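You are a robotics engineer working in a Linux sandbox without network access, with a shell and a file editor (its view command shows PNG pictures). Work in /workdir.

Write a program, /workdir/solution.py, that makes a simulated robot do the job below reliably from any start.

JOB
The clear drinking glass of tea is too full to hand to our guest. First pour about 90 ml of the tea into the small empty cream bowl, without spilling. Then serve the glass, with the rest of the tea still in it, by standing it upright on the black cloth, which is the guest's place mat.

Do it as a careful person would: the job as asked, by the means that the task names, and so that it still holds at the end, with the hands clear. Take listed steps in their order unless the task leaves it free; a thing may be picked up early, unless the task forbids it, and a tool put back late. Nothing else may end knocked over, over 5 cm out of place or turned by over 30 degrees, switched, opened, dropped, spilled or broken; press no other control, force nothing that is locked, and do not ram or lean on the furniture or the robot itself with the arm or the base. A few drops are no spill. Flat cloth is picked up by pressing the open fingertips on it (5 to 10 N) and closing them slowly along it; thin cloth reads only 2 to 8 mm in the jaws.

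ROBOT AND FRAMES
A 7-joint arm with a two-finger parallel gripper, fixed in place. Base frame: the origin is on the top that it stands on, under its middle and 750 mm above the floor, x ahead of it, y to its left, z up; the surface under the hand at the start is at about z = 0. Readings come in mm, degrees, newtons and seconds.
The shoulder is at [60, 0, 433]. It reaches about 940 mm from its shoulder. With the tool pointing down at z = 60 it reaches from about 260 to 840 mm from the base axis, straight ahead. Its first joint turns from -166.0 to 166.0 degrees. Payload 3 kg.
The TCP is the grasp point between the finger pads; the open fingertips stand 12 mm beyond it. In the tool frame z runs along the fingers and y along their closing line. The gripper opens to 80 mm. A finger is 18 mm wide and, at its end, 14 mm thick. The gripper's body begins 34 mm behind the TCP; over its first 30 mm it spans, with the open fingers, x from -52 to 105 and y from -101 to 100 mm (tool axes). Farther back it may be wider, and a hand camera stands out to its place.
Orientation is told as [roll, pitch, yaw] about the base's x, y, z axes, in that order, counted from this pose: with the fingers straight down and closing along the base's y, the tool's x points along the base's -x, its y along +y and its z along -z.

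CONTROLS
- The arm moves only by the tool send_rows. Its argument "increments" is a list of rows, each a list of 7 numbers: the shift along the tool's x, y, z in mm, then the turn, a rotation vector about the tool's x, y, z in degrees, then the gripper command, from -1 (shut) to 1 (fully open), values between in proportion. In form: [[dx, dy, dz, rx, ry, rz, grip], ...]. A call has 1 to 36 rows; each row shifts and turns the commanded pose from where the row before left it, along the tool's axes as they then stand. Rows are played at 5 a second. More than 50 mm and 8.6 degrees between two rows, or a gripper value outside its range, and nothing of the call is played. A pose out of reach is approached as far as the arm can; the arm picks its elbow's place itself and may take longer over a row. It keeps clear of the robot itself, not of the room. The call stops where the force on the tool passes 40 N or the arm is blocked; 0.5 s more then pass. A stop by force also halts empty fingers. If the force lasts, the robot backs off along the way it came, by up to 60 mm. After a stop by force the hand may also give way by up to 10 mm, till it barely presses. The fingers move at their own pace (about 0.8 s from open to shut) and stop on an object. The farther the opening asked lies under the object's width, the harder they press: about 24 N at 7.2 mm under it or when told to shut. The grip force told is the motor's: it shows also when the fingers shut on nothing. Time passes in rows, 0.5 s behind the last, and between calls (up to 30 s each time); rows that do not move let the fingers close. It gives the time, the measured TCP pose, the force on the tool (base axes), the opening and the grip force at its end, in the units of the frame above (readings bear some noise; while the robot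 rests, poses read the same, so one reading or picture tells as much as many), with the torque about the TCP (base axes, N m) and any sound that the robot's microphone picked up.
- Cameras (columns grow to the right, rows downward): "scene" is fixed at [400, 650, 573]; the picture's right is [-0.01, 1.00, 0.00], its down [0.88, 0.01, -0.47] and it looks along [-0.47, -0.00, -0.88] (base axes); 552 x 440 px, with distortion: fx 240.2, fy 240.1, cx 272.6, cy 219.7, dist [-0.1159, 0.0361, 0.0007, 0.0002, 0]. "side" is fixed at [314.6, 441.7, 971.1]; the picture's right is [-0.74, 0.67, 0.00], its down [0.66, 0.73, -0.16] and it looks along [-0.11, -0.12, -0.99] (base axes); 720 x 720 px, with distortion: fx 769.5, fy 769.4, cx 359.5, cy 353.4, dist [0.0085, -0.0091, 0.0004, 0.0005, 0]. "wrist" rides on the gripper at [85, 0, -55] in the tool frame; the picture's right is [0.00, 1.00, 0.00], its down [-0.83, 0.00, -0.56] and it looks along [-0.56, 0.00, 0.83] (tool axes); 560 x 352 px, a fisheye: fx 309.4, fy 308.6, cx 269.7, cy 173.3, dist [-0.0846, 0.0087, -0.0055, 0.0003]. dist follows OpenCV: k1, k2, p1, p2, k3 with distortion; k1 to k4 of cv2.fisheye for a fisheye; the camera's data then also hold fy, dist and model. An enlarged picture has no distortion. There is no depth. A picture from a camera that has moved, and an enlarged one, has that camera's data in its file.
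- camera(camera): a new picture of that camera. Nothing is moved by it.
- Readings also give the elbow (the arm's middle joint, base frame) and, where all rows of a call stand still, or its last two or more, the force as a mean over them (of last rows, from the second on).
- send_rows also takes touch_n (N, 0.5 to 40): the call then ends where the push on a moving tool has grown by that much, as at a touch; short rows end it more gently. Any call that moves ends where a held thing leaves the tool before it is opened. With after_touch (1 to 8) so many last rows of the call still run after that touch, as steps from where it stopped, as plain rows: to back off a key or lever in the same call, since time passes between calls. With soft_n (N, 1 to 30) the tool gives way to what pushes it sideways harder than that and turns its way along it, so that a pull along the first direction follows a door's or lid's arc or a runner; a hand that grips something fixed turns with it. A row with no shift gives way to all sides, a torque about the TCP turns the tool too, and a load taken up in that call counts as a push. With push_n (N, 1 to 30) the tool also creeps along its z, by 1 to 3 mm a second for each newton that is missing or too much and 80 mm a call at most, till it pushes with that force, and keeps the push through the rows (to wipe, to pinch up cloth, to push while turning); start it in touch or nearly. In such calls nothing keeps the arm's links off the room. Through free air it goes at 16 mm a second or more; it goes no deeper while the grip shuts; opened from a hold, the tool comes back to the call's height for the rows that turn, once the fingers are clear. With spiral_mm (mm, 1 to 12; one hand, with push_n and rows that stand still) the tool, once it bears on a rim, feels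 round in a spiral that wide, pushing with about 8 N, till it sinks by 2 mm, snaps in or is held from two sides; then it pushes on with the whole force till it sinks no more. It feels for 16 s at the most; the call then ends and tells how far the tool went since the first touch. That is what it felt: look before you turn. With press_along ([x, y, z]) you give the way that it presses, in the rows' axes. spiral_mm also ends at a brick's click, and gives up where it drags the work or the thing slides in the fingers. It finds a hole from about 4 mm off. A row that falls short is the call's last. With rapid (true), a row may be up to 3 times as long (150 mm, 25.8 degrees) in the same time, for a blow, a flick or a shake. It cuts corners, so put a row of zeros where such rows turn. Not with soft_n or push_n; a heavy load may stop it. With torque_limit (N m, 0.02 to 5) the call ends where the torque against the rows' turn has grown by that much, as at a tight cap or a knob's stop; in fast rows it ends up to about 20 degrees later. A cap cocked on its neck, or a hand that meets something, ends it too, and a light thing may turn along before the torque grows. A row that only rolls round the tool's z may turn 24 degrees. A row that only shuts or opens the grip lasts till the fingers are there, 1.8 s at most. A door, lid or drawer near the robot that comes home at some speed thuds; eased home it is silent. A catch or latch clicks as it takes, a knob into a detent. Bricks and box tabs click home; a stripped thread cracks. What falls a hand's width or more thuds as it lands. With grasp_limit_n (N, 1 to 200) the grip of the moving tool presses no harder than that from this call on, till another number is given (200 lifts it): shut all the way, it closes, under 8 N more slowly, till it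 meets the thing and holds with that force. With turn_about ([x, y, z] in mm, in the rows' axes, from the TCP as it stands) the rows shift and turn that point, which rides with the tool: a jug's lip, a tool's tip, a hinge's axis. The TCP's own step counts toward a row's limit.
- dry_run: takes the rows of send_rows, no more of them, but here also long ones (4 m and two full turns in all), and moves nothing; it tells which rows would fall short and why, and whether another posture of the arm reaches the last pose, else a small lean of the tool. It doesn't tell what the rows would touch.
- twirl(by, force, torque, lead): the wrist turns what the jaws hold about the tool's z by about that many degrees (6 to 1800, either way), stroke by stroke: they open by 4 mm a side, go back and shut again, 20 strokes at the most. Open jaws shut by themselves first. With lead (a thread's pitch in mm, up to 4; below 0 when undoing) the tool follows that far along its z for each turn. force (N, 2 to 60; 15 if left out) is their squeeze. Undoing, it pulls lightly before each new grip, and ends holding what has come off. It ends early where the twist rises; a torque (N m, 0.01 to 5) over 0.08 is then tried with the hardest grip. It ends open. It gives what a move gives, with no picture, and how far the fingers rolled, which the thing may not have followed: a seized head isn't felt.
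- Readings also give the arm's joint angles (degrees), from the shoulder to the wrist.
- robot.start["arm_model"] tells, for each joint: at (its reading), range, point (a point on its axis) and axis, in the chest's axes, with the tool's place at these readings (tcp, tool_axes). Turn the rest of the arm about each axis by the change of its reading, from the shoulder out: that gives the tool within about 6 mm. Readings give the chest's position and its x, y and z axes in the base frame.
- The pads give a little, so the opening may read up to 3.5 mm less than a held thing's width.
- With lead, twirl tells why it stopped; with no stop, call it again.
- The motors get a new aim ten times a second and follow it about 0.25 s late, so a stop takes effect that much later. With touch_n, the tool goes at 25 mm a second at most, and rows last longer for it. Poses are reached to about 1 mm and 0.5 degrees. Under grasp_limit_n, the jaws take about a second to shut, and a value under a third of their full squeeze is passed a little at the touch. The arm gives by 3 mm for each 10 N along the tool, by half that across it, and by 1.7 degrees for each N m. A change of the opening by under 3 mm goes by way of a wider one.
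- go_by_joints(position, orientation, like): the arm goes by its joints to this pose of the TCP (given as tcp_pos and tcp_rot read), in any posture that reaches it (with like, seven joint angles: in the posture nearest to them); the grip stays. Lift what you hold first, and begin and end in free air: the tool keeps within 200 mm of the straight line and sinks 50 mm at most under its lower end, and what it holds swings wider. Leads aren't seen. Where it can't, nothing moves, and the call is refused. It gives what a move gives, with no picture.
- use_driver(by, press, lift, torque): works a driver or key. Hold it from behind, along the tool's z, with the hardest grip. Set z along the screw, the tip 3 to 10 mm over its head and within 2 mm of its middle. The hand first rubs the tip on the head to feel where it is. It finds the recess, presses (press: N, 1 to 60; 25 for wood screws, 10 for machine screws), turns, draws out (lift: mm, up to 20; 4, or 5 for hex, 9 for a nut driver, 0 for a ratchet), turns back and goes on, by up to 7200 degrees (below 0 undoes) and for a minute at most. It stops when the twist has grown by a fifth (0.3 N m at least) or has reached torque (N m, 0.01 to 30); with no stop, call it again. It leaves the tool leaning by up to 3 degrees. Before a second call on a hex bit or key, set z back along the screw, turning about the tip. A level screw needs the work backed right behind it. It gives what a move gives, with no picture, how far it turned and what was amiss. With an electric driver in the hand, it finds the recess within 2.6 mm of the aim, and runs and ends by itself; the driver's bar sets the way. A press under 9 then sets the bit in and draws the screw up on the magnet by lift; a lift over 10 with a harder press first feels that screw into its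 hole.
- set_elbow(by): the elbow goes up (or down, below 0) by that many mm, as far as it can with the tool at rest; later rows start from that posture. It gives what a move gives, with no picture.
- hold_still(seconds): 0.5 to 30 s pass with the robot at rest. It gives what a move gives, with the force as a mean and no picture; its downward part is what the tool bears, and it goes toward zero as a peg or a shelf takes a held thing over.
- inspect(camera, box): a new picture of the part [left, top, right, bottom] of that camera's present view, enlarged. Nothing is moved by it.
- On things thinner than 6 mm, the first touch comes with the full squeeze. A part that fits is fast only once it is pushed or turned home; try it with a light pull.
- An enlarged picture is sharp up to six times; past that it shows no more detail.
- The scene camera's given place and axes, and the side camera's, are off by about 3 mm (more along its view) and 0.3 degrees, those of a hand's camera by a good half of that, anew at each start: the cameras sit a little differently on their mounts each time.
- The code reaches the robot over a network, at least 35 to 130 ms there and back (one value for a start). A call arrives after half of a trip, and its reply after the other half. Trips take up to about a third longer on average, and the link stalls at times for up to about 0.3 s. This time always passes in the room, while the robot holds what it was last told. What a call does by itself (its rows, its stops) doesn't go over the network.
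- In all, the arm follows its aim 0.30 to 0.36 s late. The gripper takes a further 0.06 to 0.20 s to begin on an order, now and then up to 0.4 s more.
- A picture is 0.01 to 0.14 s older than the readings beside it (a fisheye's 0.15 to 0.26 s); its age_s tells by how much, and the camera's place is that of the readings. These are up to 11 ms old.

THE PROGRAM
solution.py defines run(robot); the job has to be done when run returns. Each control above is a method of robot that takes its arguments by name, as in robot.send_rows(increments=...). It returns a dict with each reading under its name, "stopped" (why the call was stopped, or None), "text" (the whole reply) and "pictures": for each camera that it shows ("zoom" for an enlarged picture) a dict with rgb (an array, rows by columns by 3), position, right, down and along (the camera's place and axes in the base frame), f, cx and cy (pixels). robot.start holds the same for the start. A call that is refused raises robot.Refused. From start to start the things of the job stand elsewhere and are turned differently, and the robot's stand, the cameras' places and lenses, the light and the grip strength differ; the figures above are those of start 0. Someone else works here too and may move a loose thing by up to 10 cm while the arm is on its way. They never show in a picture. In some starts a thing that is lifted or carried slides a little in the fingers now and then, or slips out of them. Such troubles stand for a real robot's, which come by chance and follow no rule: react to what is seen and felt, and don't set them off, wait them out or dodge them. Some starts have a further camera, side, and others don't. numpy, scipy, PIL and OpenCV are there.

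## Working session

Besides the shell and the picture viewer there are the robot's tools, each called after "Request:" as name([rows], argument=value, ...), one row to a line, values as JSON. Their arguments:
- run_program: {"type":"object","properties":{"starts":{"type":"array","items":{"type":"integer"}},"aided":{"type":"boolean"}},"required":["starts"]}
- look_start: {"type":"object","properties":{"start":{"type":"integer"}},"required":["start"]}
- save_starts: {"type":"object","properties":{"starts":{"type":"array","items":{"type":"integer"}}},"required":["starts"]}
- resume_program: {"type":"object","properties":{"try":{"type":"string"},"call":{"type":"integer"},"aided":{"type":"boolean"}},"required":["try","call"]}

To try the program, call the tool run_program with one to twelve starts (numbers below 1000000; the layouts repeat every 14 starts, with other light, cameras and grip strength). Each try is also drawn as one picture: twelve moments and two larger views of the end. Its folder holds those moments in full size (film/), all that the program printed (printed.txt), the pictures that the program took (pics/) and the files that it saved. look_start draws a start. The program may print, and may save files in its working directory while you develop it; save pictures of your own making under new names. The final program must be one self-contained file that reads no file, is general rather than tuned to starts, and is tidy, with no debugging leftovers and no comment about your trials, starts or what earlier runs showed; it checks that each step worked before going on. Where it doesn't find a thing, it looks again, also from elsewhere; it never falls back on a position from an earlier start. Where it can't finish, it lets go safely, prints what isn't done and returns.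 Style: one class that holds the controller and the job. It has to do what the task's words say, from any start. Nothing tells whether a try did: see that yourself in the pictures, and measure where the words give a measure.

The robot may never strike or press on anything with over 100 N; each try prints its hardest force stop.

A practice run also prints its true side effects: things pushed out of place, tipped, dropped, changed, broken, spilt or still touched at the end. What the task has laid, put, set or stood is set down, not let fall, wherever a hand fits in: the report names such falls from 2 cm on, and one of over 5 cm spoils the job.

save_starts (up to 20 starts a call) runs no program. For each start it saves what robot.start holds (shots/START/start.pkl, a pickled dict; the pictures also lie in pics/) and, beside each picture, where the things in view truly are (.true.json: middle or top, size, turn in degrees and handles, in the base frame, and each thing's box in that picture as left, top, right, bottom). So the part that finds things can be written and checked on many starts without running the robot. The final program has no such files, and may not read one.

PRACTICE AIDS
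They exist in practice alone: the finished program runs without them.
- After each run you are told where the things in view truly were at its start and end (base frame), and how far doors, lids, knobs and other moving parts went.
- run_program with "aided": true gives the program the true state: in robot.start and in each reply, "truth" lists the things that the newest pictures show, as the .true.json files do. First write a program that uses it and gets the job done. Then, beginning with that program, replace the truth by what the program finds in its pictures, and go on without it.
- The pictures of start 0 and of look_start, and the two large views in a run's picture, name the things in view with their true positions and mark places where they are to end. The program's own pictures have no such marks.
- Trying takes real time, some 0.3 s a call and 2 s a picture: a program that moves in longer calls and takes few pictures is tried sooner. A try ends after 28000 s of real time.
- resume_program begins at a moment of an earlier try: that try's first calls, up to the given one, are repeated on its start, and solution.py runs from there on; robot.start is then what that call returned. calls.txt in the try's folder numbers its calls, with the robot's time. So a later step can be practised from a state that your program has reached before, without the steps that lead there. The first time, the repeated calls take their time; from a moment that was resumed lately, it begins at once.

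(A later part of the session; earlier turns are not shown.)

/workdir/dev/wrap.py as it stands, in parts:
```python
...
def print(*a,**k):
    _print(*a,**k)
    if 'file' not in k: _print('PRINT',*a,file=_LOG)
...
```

View /workdir/runs/039_start7006/film.png

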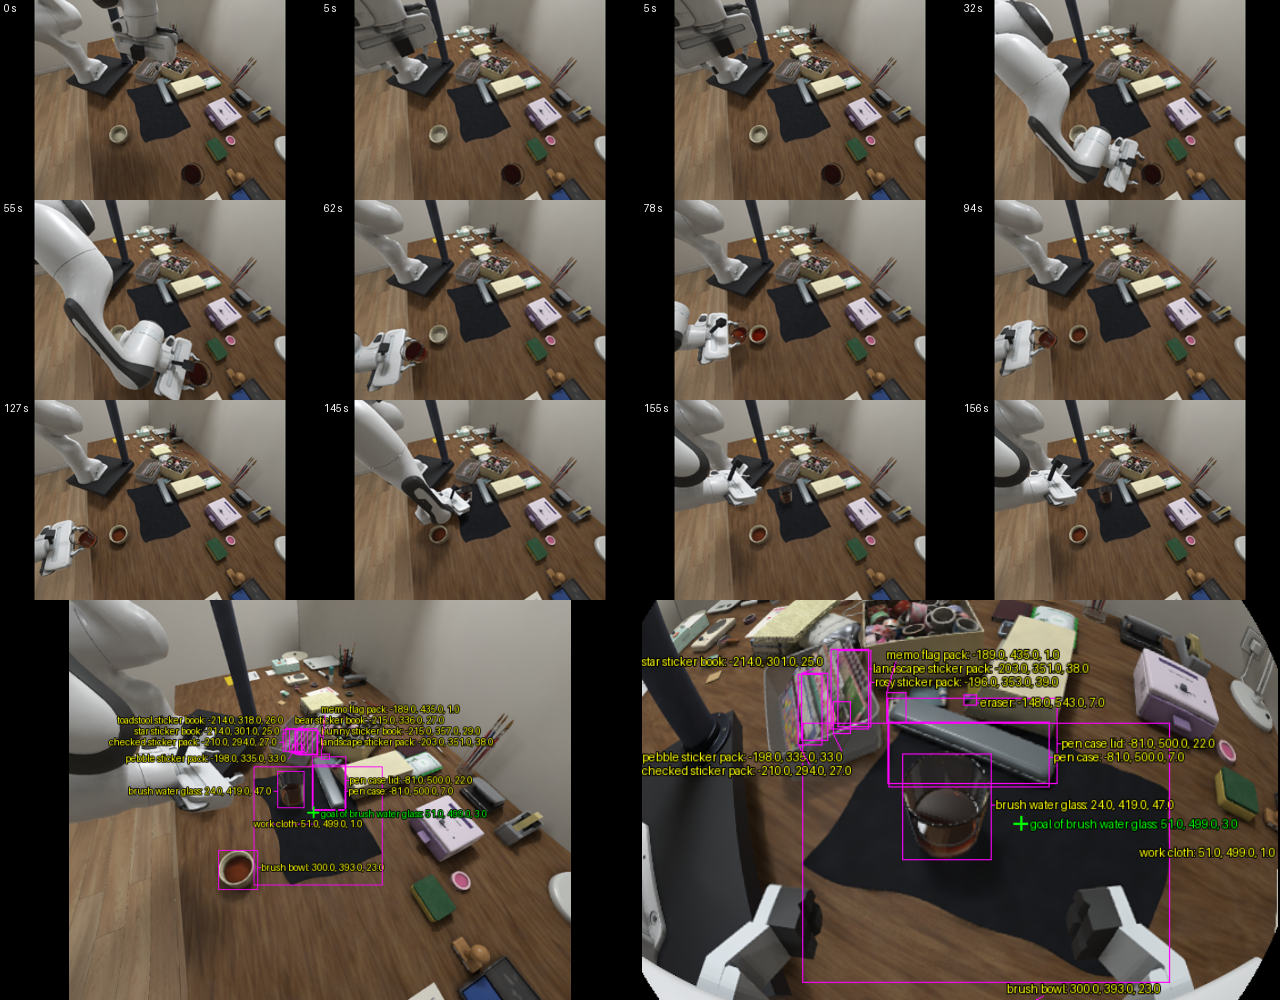

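View /workdir/runs/038_start7000/film.png

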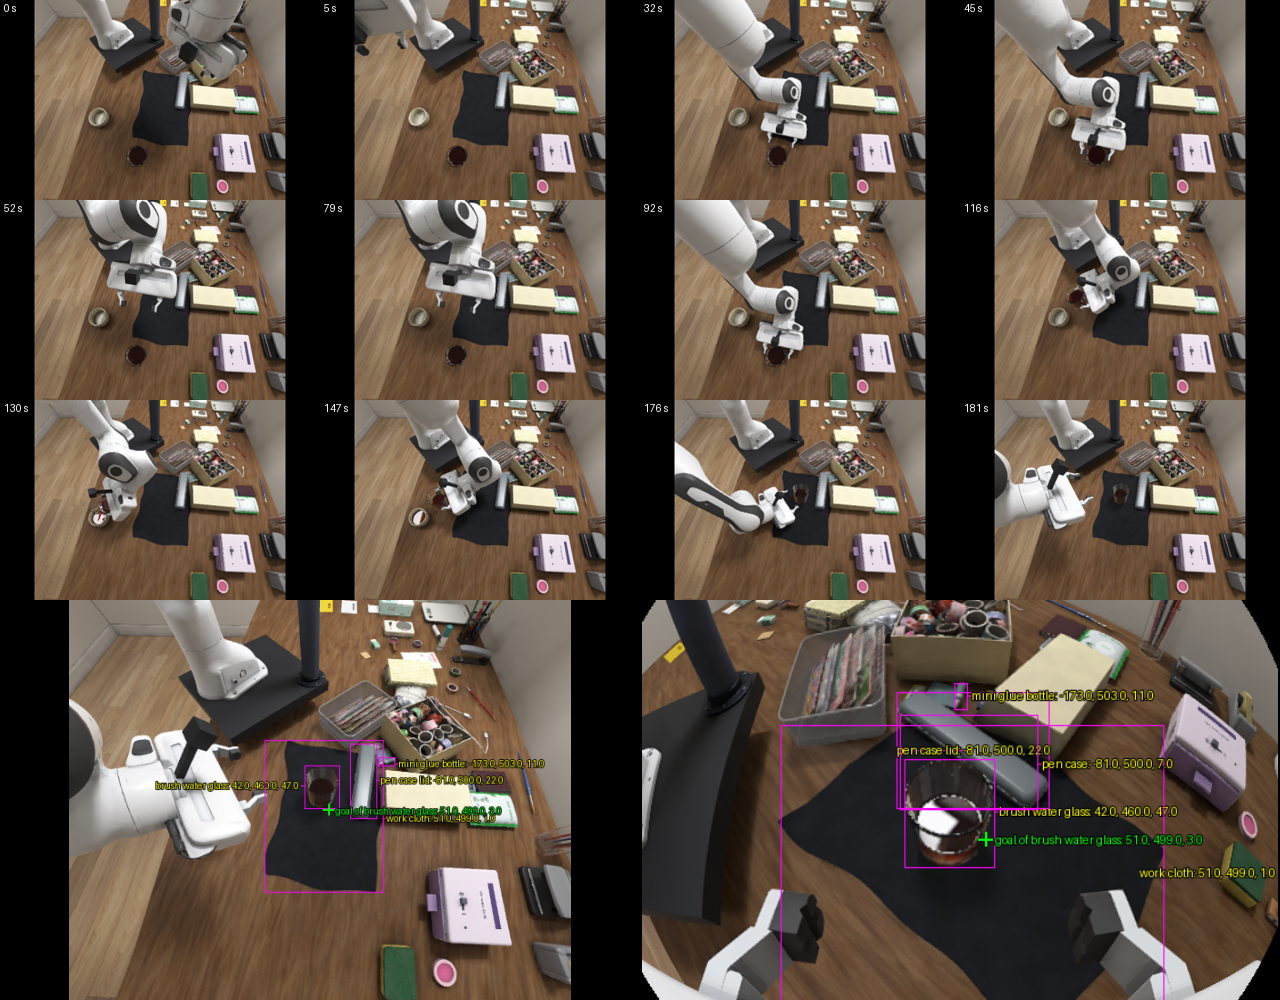

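```bash
cd /workdir; cut -c1-220 runs/038_start7000/calls.txt | sed -n 15,40p; grep -n "def " solution.py; python3 - <<'E'
import glob,cv2,numpy as np
ims=[]
for d in sorted(glob.glob('runs/038_start*'))+sorted(glob.glob('runs/039_start*')):
    f=sorted(glob.glob(d+'/pics/*_wrist.png'))[-1]
    im=cv2.resize(cv2.imread(f),(448,282)); cv2.putText(im,d[-4:],(5,22),0,0.8,(0,255,255),2); ims.append(im)
ims.append(np.zeros_like(ims[0]))
cv2.imwrite('dev/m.png',np.vstack([np.hstack(ims[i:i+4]) for i in range(0,16,4)]))
ims=[]
for d in sorted(glob.glob('runs/038_start*'))+sorted(glob.glob('runs/039_start*')):
    f=sorted(glob.glob(d+'/film/*.png'))[-1]
    im=cv2.resize(cv2.imread(f),(448,357)); cv2.putText(im,d[-4:],(5,22),0,0.8,(0,255,255),2); ims.append(im)
ims.append(np.zeros_like(ims[0]))
cv2.imwrite('dev/m2.png',np.vstack([np.hstack(ims[i:i+4]) for i in range(0,16,4)]))
E
```

```text
15 26.7 s send_rows
16 26.8 s camera
17 32.0 s send_rows
18 32.1 s camera
19 34.5 s send_rows
20 34.6 s camera
21 37.0 s send_rows
22 38.6 s send_rows
23 38.7 s camera
24 43.6 s send_rows
25 45.1 s send_rows
26 46.2 s send_rows
27 48.8 s send_rows
28 51.3 s send_rows
29 51.4 s camera
30 51.5 s camera
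31 51.6 s camera
32 53.3 s inspect
33 53.6 s inspect
34 57.6 s go_by_joints
35 57.7 s camera
36 57.8 s camera
37 57.9 s camera
38 59.5 s inspect
39 59.9 s inspect
40 78.6 s go_by_joints
57:    def __init__(self, robot):
91:    def unit(vectors):
95:    def at_height(xy, z):
100:    def ahead(heading):
105:    def facing(cls, heading, dip=0.0):
112:    def bearing(self, xy):
118:    def stance(position, heading, dip=0.0):
123:    def between(self, start, end, shares):
128:        def blend(first, last):
131:        def blend_angle(first, last):
139:    def aimed(self):
146:    def pose(self):
150:    def joints(self):
153:    def bore(self, height):
158:    def millilitres(self, level):
163:    def brim_tilt(self, millilitres):
171:    def good_hold(self):
176:    def slide(self):
181:    def tilt(self):
185:    def held_point(self, drop, forward=0.0):
190:    def held_rim(self, holds):
196:    def foot_height(self):
203:    def forward(self, joints):
217:    def solve(self, joints, position, axes, rounds):
239:    def balls(self, joints):
257:    def project(picture, points):
278:    def inside(picture, pixels, margin=1.0):
283:    def sample(image, pixels):
288:    def tones(picture, blur):
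293:    def in_sight(self, picture, points):
316:    def past_glass(self, picture, points, rim, axis, margin):
326:    def from_above(self, picture, heights):
344:    def disc(self, radius):
348:    def blobs(self, likeness, seen, radius, gap):
350:        def total(values, size):
361:    def like_cream(tones):
366:    def like_tea(tones):
370:    def survey(self, pictures):
408:    def cloth(self):
422:    def on_cloth(self, place):
432:    def circles(self, centres, axes, radii, count=64):
440:    def along_outline(self, picture, image, outlines, shifts):
448:    def grid(spans, steps):
452:    def search(self, score, start, spans, steps):
468:    def rim_score(self, picture, distance, step):
477:        def score(outlines, slack):
485:    def edge_score(self, picture, likeness, distance, step):
492:        def score(outlines, slack):
499:    def rims(self, picture, middles, axes):
505:    def fit_glass(self, picture, near, span):
511:        def score(middles, slack):
516:    def fit_hold(self, picture, benefit):
526:        def rough(holds, slack):
529:        def fine(holds, slack):
540:    def fit_level(self, picture):
547:        def score(levels, slack):
554:    def bowl_outline(self, picture, place):
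561:    def fit_bowl(self, picture, near, span):
569:        def score(places, slack):
576:    def fit_mount(self, picture):
585:        def score(shifts, slack):
593:    def clutter_distance(self):
604:    def vacant(self):
609:    def parking(self):
615:    def on_map(self, layer, places):
619:    def trouble(self, joints, clutter):
623:        def gap_to_column(distance, top):
626:        def gap_to_round(place, radius, top):
629:        def near(gap, wanted):
642:    def rehearse(self, joints, stances, clutter):
651:    def through(self, *stances, steps=4):
655:    def overhead(self, bearing, reach, height):
659:    def beside(self, place, heading, back, height, dip=GRASP_DIP):
663:    def aloft(self, place, heading):
667:    def standing(self, place, heading, clearance):
674:    def carrying(self, place, heading):
677:    def before_bowl(self, heading):
681:    def detour(self, start, end):
692:    def route(self, start, stops):
697:    def pouring(self, heading, tilt, back=0.0, lift=0.0):
709:    def over_bowl(self, heading):
713:    def plan_grasp(self, postures, clutter):
728:    def plan_pour(self, joints, start, clutter):
742:    def plan_serving(self, joints, start, clutter):
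764:    def plan_postures(self):
785:    def play(self, stances, **options):
801:    def glide(self, goal, speed=150.0, **options):
816:    def swing_to(self, stance, posture):
831:    def unhook(self):
839:    def arm_touches(self):
843:    def set_grip(self, grip):
847:    def load(self, seconds):
854:    def placed(self, camera, picture):
861:    def look(self, camera):
864:    def close_up(self, camera, picture, place, radius, height):
871:    def measure(self, thing, camera, picture, near):
884:    def look_for(self, *things):
897:    def likely_places(self, last_seen, hints):
909:    def find_things(self):
927:    def move(self, goal, speed=150.0, **options):
932:    def in_fingers(self):
935:    def check_hold(self, benefit=0.0):
945:    def check_firm(self):
951:    def carry(self, goal, speed=150.0, **options):
955:    def ferry(self, goal):
963:    def take_glass(self):
999:    def put_down(self, place, heading):
1018:    def withdraw(self):
1032:    def let_go(self):
1046:    def enough_poured(self):
1049:    def served(self, place):
1053:    def gauge(self):
1063:    def bring_to_bowl(self):
1091:    def tip(self, heading, tea, amount):
1101:    def pour(self):
1117:    def serve(self):
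1132:    def do_job(self):
1153:def run(robot):
```

View /workdir/dev/m.png

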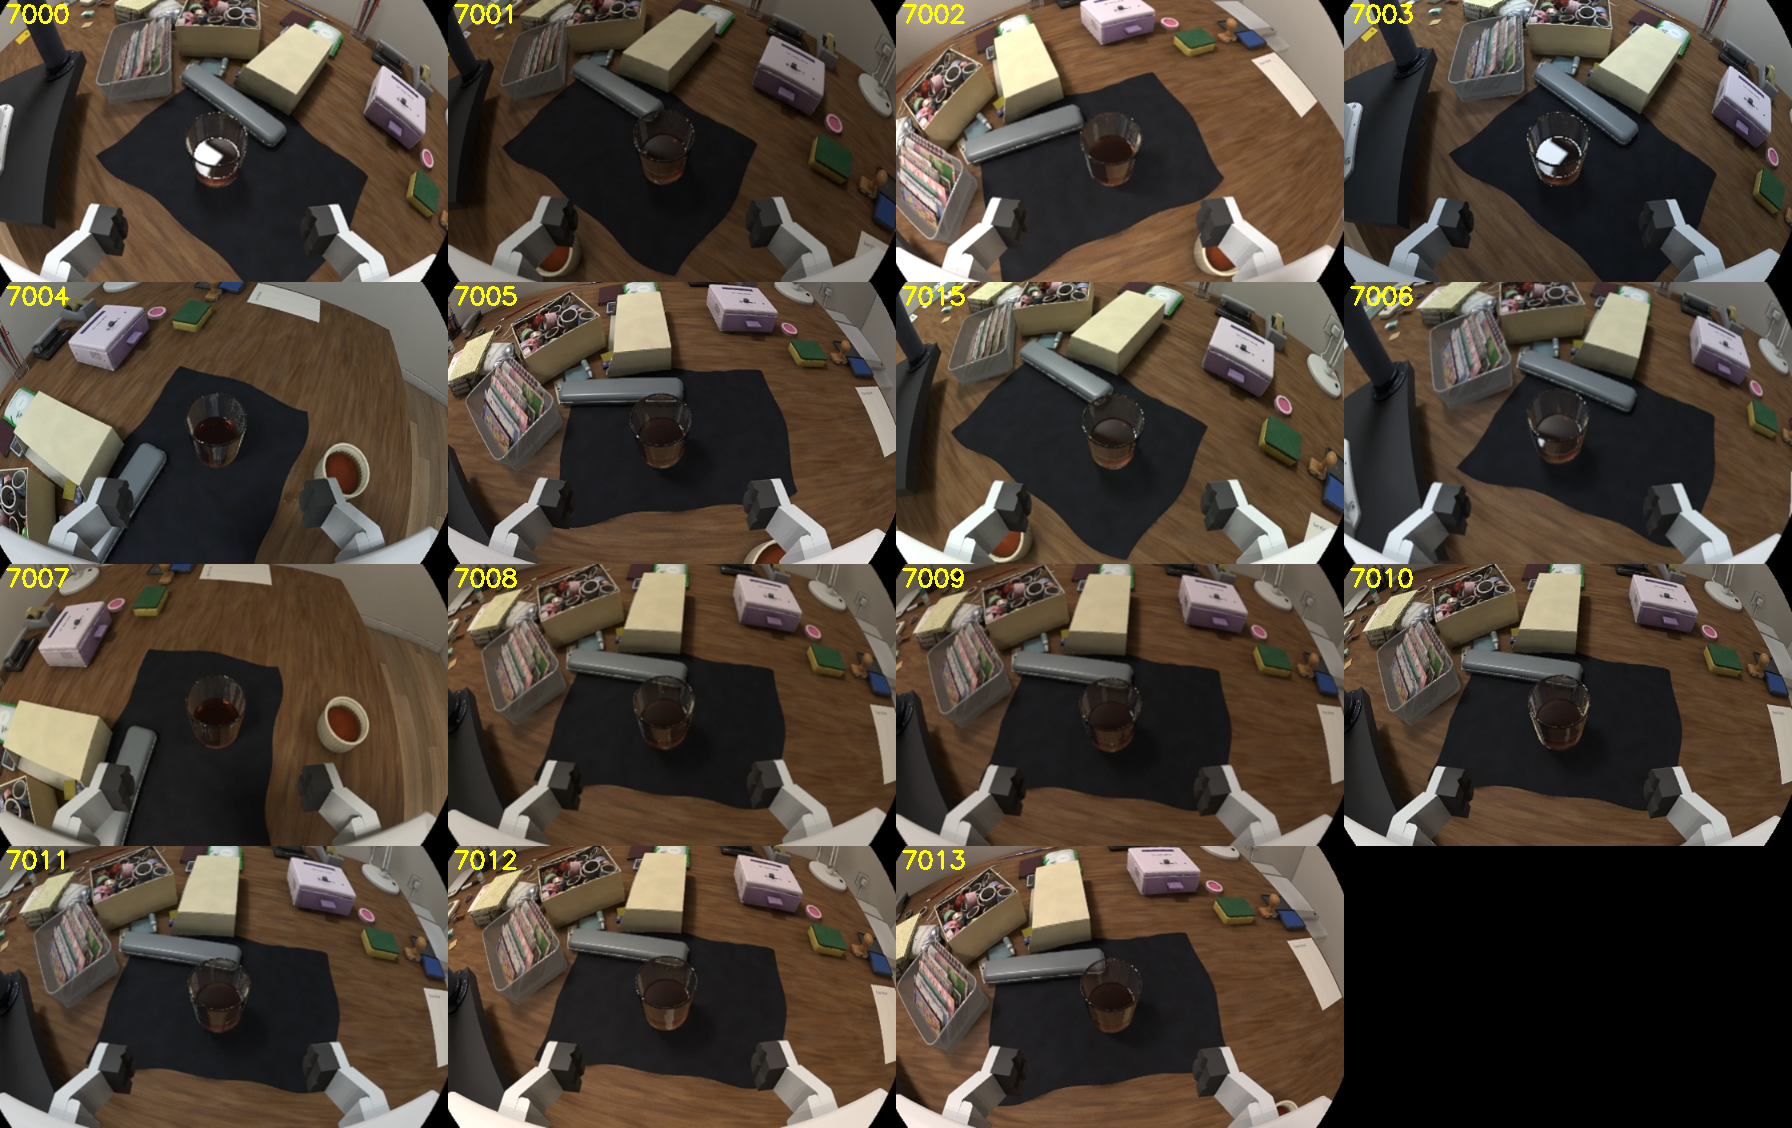

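View /workdir/dev/m2.png

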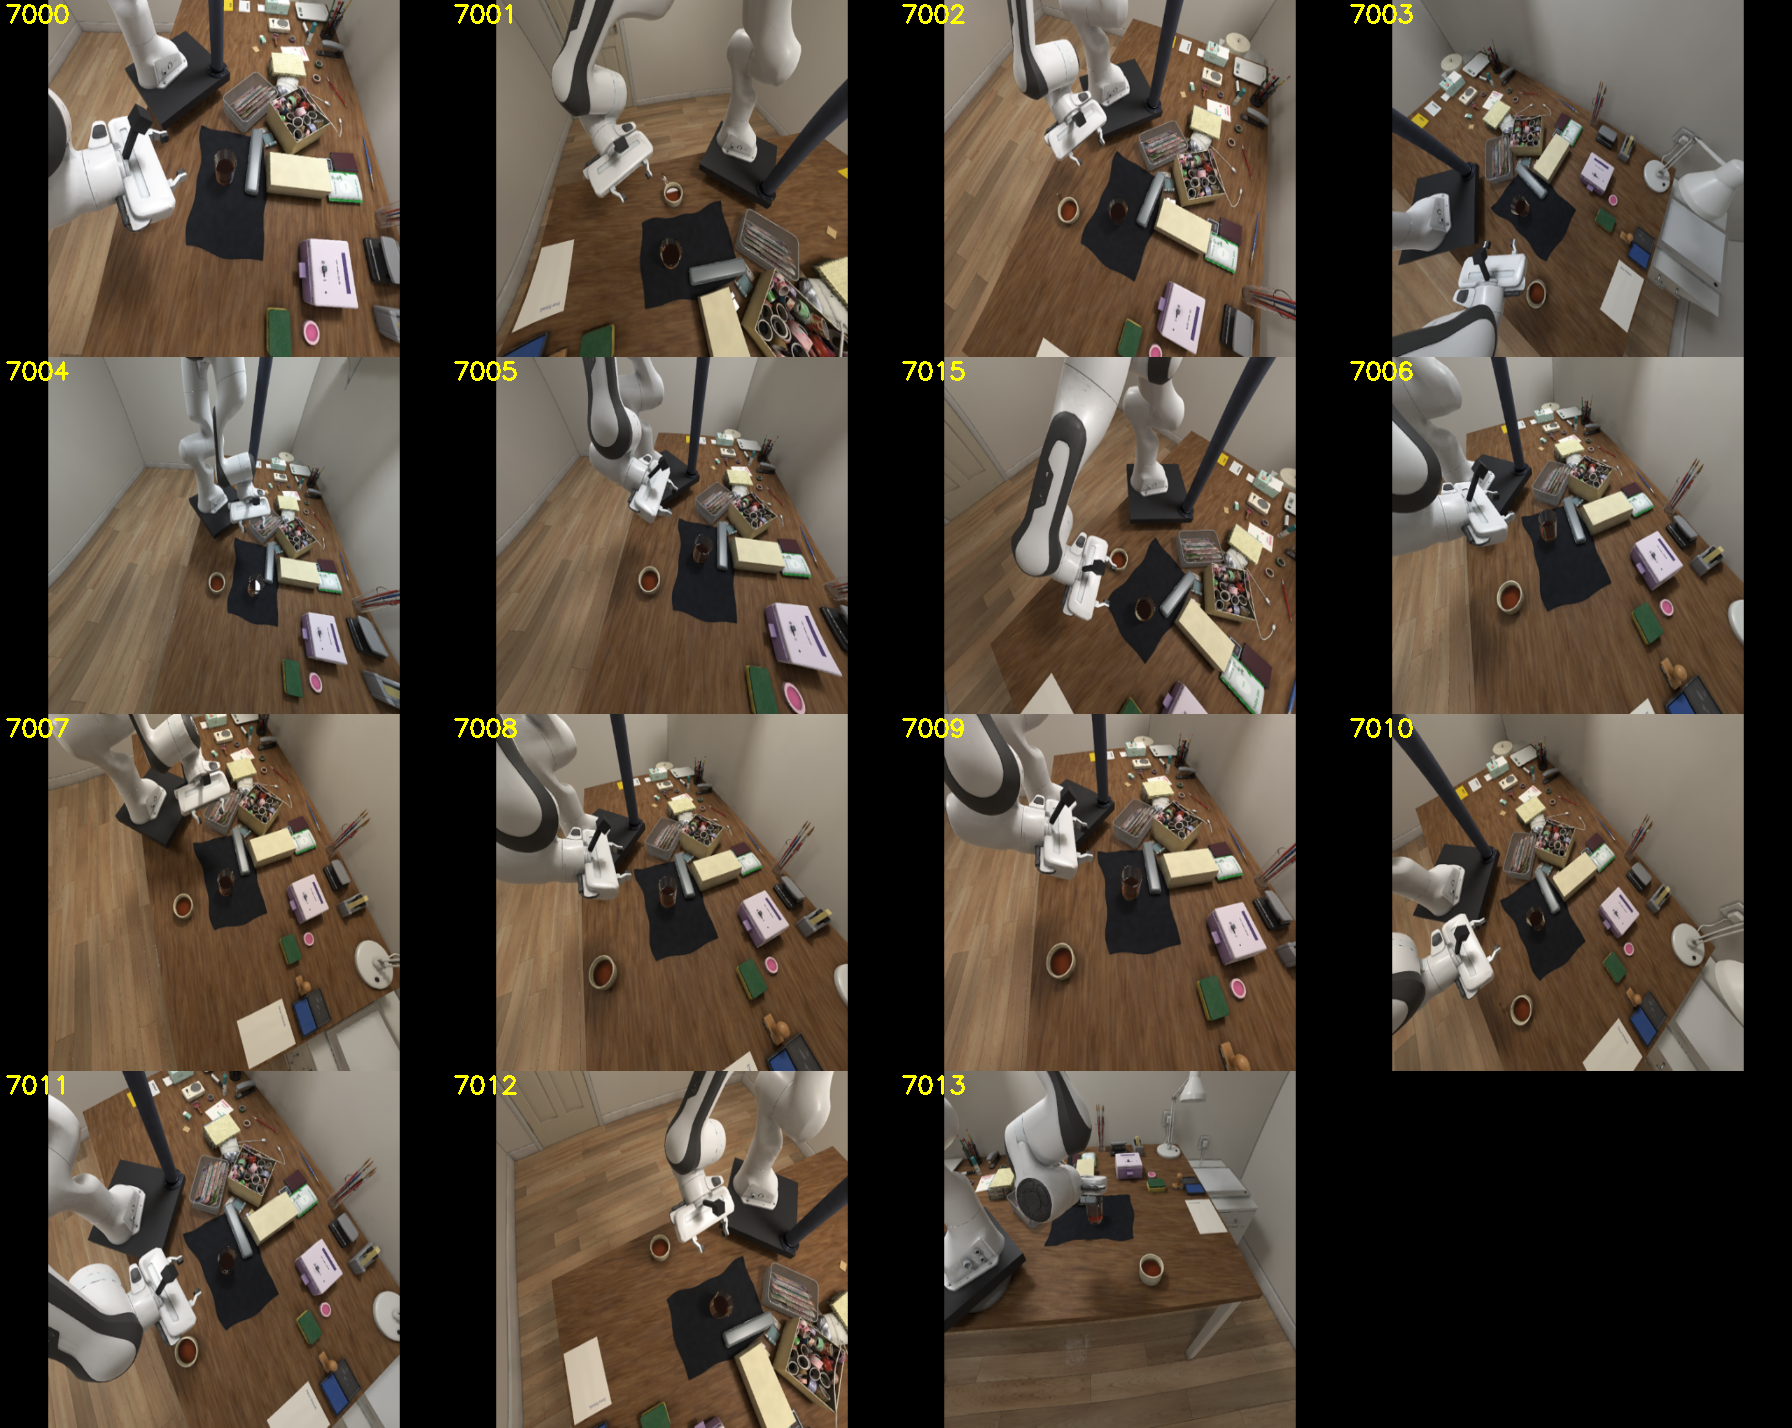

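```bash
cd /workdir; ls runs/038_start7001/film runs/038_start7001/pics | grep -v json | tr '\n' ' '; cat runs/038_start7001/calls.txt | tr '\n' ';'; python3 - <<'E'
import glob,cv2,numpy as np
fs=sorted(glob.glob('runs/038_start7001/film/*.png'))
ims=[]
for f in fs:
    im=cv2.imread(f); h,w=im.shape[:2]
    cx,cy=int((672-448)/448*w),int(190/357*h)
    r=int(w*0.09)
    c=cv2.resize(im[cy-r:cy+r,cx-r:cx+r],(400,400),interpolation=cv2.INTER_CUBIC)
    c=np.clip(c*1.5,0,255).astype(np.uint8)
    cv2.putText(c,f.split('/')[-1],(5,22),0,0.7,(0,255,255),2); ims.append(c)
print(im.shape)
cv2.imwrite('dev/m3.png',np.vstack([np.hstack(ims[i:i+4]) for i in range(0,12,4)]))
E
sed -n 925,1154p solution.py
```

```text
runs/038_start7001/film: 00_0s.png 01_5s.png 02_32s.png 03_44s.png 04_62s.png 05_75s.png 06_96s.png 07_135s.png 08_162s.png 09_195s.png 10_219s.png 11_224s.png  runs/038_start7001/pics: 000_scene.png 000_side.png 000_wrist.png 001_side.png 002_scene.png 003_wrist.png 004_zoom.png 005_zoom.png 007_side.png 008_scene.png 009_wrist.png 010_zoom.png 011_zoom.png 014_wrist.png 015_zoom.png 017_wrist.png 020_wrist.png 022_wrist.png 026_wrist.png 029_wrist.png 032_wrist.png 036_wrist.png 039_wrist.png 041_wrist.png 044_wrist.png 049_wrist.png 052_wrist.png 055_wrist.png 058_wrist.png 061_wrist.png 063_wrist.png 065_wrist.png 070_wrist.png 073_wrist.png 076_wrist.png 077_side.png 078_scene.png 079_wrist.png 082_wrist.png 085_wrist.png 087_wrist.png 093_side.png 094_scene.png 095_wrist.png 096_zoom.png 1 0.1 s camera;2 0.3 s camera;3 0.4 s camera;4 1.8 s inspect;5 2.2 s inspect;6 4.3 s go_by_joints;7 4.4 s camera;8 4.6 s camera;9 4.7 s camera;10 6.1 s inspect;11 6.5 s inspect;12 23.7 s go_by_joints;13 23.8 s camera;14 24.2 s inspect;15 26.9 s send_rows;16 27.0 s camera;17 32.3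 s send_rows;18 32.5 s camera;19 34.9 s send_rows;20 35.0 s camera;21 37.5 s send_rows;22 39.1 s send_rows;23 39.2 s camera;24 43.5 s send_rows;25 43.7 s camera;26 55.5 s hold_still;27 55.6 s camera;28 62.0 s send_rows;29 63.5 s send_rows;30 63.7 s camera;31 67.4 s send_rows;32 67.5 s camera;33 70.6 s send_rows;34 70.7 s camera;35 74.5 s send_rows;36 74.6 s camera;37 79.3 s send_rows;38 81.1 s send_rows;39 83.2 s send_rows;40 83.4 s camera;41 95.5 s hold_still;42 95.6 s camera;43 127.5 s hold_still;44 127.7 s camera;45 130.3 s send_rows;46 131.7 s send_rows;47 131.8 s camera;48 134.9 s send_rows;49 135.1 s camera;50 138.2 s send_rows;51 138.3 s camera;52 141.7 s send_rows;53 141.8 s camera;54 145.9 s send_rows;55 147.7 s send_rows;56 149.8 s send_rows;57 150.0 s camera;58 161.7 s hold_still;59 161.8 s camera;60 193.6 s hold_still;61 193.7 s camera;62 194.8 s camera;63 195.0 s camera;64 195.1 s camera;65 200.1 s send_rows;66 203.2 s send_rows;67 203.4 s camera;68 207.6 s send_rows;69 207.7 s camera;70 212.7 s send_rows;71 212.8 s camera;72 215.5 s send_rows;73 216.6 s send_rows;74 219.2 s send_rows;75 222.3 s send_rows;76 222.5 s camera;77 222.6 s camera;78 222.7 s camera;79 224.2 s inspect;(400, 640, 3)
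    # ------------------------------------------------------------------ handling the glass

    def move(self, goal, speed=150.0, **options):
        stopped = self.glide(goal, speed, **options)
        if stopped:
            raise RuntimeError(f"the hand was {stopped}")

    def in_fingers(self):
        return self.now["width"] > 2 * self.GLASS_FOOT_RADIUS - 5

    def check_hold(self, benefit=0.0):
        """Make sure that the glass is still in the hand, and see how it sits. Gives the hand camera's picture."""
        if not self.in_fingers():
            raise RuntimeError("the glass is not in the fingers")
        picture = self.look("wrist")
        hold, self.hold_quality = self.fit_hold(picture, benefit)
        if self.hold_quality > 0.4:
            self.hold = hold
        return picture

    def check_firm(self):
        """Make sure that the glass has not slid so far in the fingers that it should be gripped anew."""
        down, outward, swing = self.slide()
        if down > 20 or outward > 10 or abs(swing) > 14 or self.now["width"] > self.gripped_width + 2.5:
            raise RuntimeError("the glass has slid too far in the fingers")

    def carry(self, goal, speed=150.0, **options):
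        self.move(goal, speed, **options)
        return self.check_hold()

    def ferry(self, goal):
        """Carry the glass across the desk, clear of what lies there."""
        rise = self.CLEARANCE - self.foot_height()
        if rise > 8:
            self.move(self.aimed() + [0, 0, rise, 0, 0], 60)
        self.move(self.detour(self.aimed(), goal))
        self.carry(goal)

    def take_glass(self):
        """Bring the fingers round the glass, following it by eye, grip it and lift it."""
        for _, heading, posture in self.plan_postures():
            if self.swing_to(self.aloft(self.glass, heading), posture):
                break
        else:
            raise RuntimeError("the hand cannot get round the glass where it stands")
        picture = self.look("wrist")
        mount, quality = self.fit_mount(picture)
        if quality > max(self.mount_quality, 0.6):
            self.mount, self.mount_quality = mount, quality
        place = self.measure("glass", "wrist", self.placed("wrist", picture), self.glass)
        if place is None:
            raise RuntimeError("the glass is no longer where it was seen")
        self.glass, self.grasp_heading = place, heading

        feel = {"touch_n": 3.0}
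        for back, height, span, speed, options in ((self.STAND_OFF, self.PEEK_HEIGHT, 8, 150, {}),
                                                   (self.STAND_OFF, self.GRASP_HEIGHT, 3, 40, feel),
                                                   (30.0, self.GRASP_HEIGHT, 3, 25, feel)):
            self.move(self.beside(self.glass, heading, back, height), speed, **options)
            place, quality = self.fit_glass(self.look("wrist"), self.glass, span)
            # Against the black cloth the rim is faint; that is enough to bear out the place already measured.
            if quality < (0.14 if np.linalg.norm(place[:2] - self.glass) < 2.5 else 0.28):
                raise RuntimeError("the glass is no longer where it was seen")
            self.glass = place[:2]
        self.glide(self.beside(self.glass, heading, self.GRASP_DEPTH, self.GRASP_HEIGHT), 25, **feel)
        if (self.glass - self.pose()[0][:2]) @ self.ahead(heading)[:2] > self.GRASP_DEPTH + 5:
            raise RuntimeError("the fingers met something before they were round the glass")

        self.set_grip(-1.0)
        self.holding, self.gripped_width = True, self.now["width"]
        self.check_hold()
        self.carry(self.carrying(self.glass, heading), 50)
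        self.check_firm()

    def put_down(self, place, heading):
        """Stand the glass at a place, let go when the desk bears it, and take the hand away."""
        if np.linalg.norm(self.aimed()[:2] - place) > 30:
            self.ferry(self.carrying(place, heading))
        self.glide(self.standing(place, heading, 22.0), 40, touch_n=4.0)
        self.check_hold()
        lowest = self.standing(place, heading, 0.0)
        lowest[2] = self.GRASP_HEIGHT - 7
        for _ in range(3):
            if self.foot_height() > 6 and not self.arm_touches():
                self.glide(lowest, 12, touch_n=2.0)
        self.check_hold()
        if self.foot_height() > 12:
            self.blocked.append(place)
            self.carry(self.aimed() + [0, 0, 30, 0, 0], 40)
            raise RuntimeError("something is in the way as the glass comes down")
        self.glass = place
        self.withdraw()

    def withdraw(self):
        """Open the hand, draw it back from the glass at the height of its narrow part, and raise it."""
        if self.grip < 1:
            self.set_grip(1.0)
        *position, heading, dip = self.aimed()
        height = position[2]
        if self.holding:
            height = min(height, max(self.held_rim(self.hold)[0][2] - 25, self.GRASP_HEIGHT))
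        self.holding, self.hold = False, self.good_hold()
        if height < self.HOVER_HEIGHT - 20:
            self.glide(self.beside(position, heading, 6.0, height, dip), 40)
            self.glide(self.beside(position, heading, 50.0, height, dip), 40)
            self.glide(self.aloft(position, heading))

    def let_go(self):
        """After a setback: stand a held glass back where it was taken from, and bring the hand into free air."""
        for _ in range(3):
            if self.holding and not self.in_fingers():
                self.holding, self.glass = False, self.held_rim(self.hold)[0][:2]
            if self.holding and not self.on_map(self.vacant(), self.glass):
                self.glass = self.parking()
            try:
                return self.put_down(self.glass, self.grasp_heading) if self.holding else self.withdraw()
            except (RuntimeError, self.robot.Refused) as setback:
                print(f"Setback while letting go: {setback}.")

    # ------------------------------------------------------------------ the job

    def enough_poured(self):
        return self.poured > self.PORTION - self.SHORTFALL

    def served(self, place):
        """Whether a glass at this place stands on the cloth, where the hand has set it down after the pour."""
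        return self.spot is not None and np.linalg.norm(place - self.spot) < 25 and self.on_cloth(place)

    def gauge(self):
        """How much tea the held glass has in it: by its level where the weight bears that out, else by the weight."""
        for seconds in (10, 30):
            by_weight = (self.load(seconds) - self.GLASS_WEIGHT) / self.WEIGHT_PER_ML
            level, quality = self.fit_level(self.check_hold())
            # The level is measured from the rim, which is too faint for that against the black cloth.
            if quality > 0.2 and self.hold_quality > 0.72 and abs(self.millilitres(level) - by_weight) < 15:
                return self.millilitres(level)
        return by_weight

    def bring_to_bowl(self):
        """Bring the glass's lip low over the bowl, following the bowl by eye. Gives the heading for the pour."""
        for _ in range(3):
            cost, heading, _ = self.plan_pour(self.joints(), self.aimed(), self.clutter_distance())
            if cost >= self.BARRED:
                raise RuntimeError("the bowl cannot be reached with this grip")
            self.ferry(self.before_bowl(heading))
            self.check_firm()
            place, quality = self.fit_bowl(self.carry(self.over_bowl(heading), 60), self.bowl, 20)
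            if quality > 0.75:
                self.bowl = place
                self.check_firm()
                back = 22 + 2 * max(self.slide()[2], 0)
                picture = self.carry(self.pouring(heading, self.look_tilt, back), 60)
                place, quality = self.fit_bowl(picture, self.bowl, 8)
                if quality > 0.55 and np.linalg.norm(place - self.bowl) < 6:
                    self.move(self.pouring(heading, self.look_tilt), 30)
                    # The bowl shines in the glass's rim here and makes it harder to read.
                    self.check_hold(benefit=0.15)
                    self.check_firm()
                    return heading
            self.carry(self.before_bowl(heading), 60)
            places = self.look_for("bowl")
            if not places:
                break
            self.bowl = places["bowl"]
        raise RuntimeError("the bowl is no longer where it was seen")

    def tip(self, heading, tea, amount):
        """Tip the glass with so much tea in it briskly about its lip and back, so that about that amount runs out."""
        start = self.tilt()
        peak = self.brim_tilt(tea - amount) + self.OVERTILT * np.cbrt(amount / self.PORTION)
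        falling = np.arange(peak, start, -self.TILT_STEP)
        self.tipped = True
        if self.play(self.pouring(heading, np.concatenate([falling[::-1], [peak], falling, [start]]))):
            self.play(self.pouring(heading, np.linspace(self.tilt(), start, 8)[1:]))
        self.move(self.over_bowl(heading), 100)

    def pour(self):
        """Pour the portion into the bowl, and pour again where the glass shows that too little has run out."""
        for _ in range(3):
            tea = self.gauge()
            if self.tea_at_first is None:
                self.tea_at_first = tea
            self.poured = self.tea_at_first - tea
            if self.enough_poured():
                return
            self.check_firm()
            self.look_tilt = min(self.look_tilt, self.brim_tilt(tea) - 13)
            heading = self.bring_to_bowl()
            self.tip(heading, tea, self.PORTION - self.poured)
            self.carry(self.before_bowl(heading), 100)
        raise RuntimeError("too little tea runs into the bowl")

    def serve(self):
        """Stand the glass on a free part of the cloth, or straight back if just lifted off it, and see it stand."""
        self.look_for()
        if self.on_cloth(self.glass) and np.linalg.norm(self.aimed()[:2] - self.glass) < 30:
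            spot, heading = self.glass, self.grasp_heading
        else:
            cost, spot, heading = self.plan_serving(self.joints(), self.aimed(), self.clutter_distance())
            if cost >= self.BARRED:
                raise RuntimeError("the cloth cannot be reached with this grip")
        self.put_down(spot, heading)
        self.spot = spot
        places = self.look_for("glass")
        if not (places and self.served(places["glass"])):
            raise RuntimeError("the glass is not seen standing on the cloth")

    def do_job(self):
        """Take the glass, pour and serve; after a setback let go, look again and do what is still to be done."""
        for _ in range(self.TRIES):
            try:
                self.unhook()
                self.find_things()
                if not self.served(self.glass):
                    self.take_glass()
                    self.pour()
                    self.serve()
                print(f"Done: about {self.poured:.0f} ml are in the bowl, and the glass stands on the cloth.")
                return
            except (RuntimeError, self.robot.Refused) as setback:
                print(f"Setback: {setback}.")
                self.let_go()
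                if self.holding:
                    print("The glass cannot be set down safely, so the hand keeps hold of it.")
                    break
        print(f"Not done: about {self.poured:.0f} of {self.PORTION:.0f} ml are poured; the glass is not served.")


def run(robot):
    TeaServer(robot).do_job()
```

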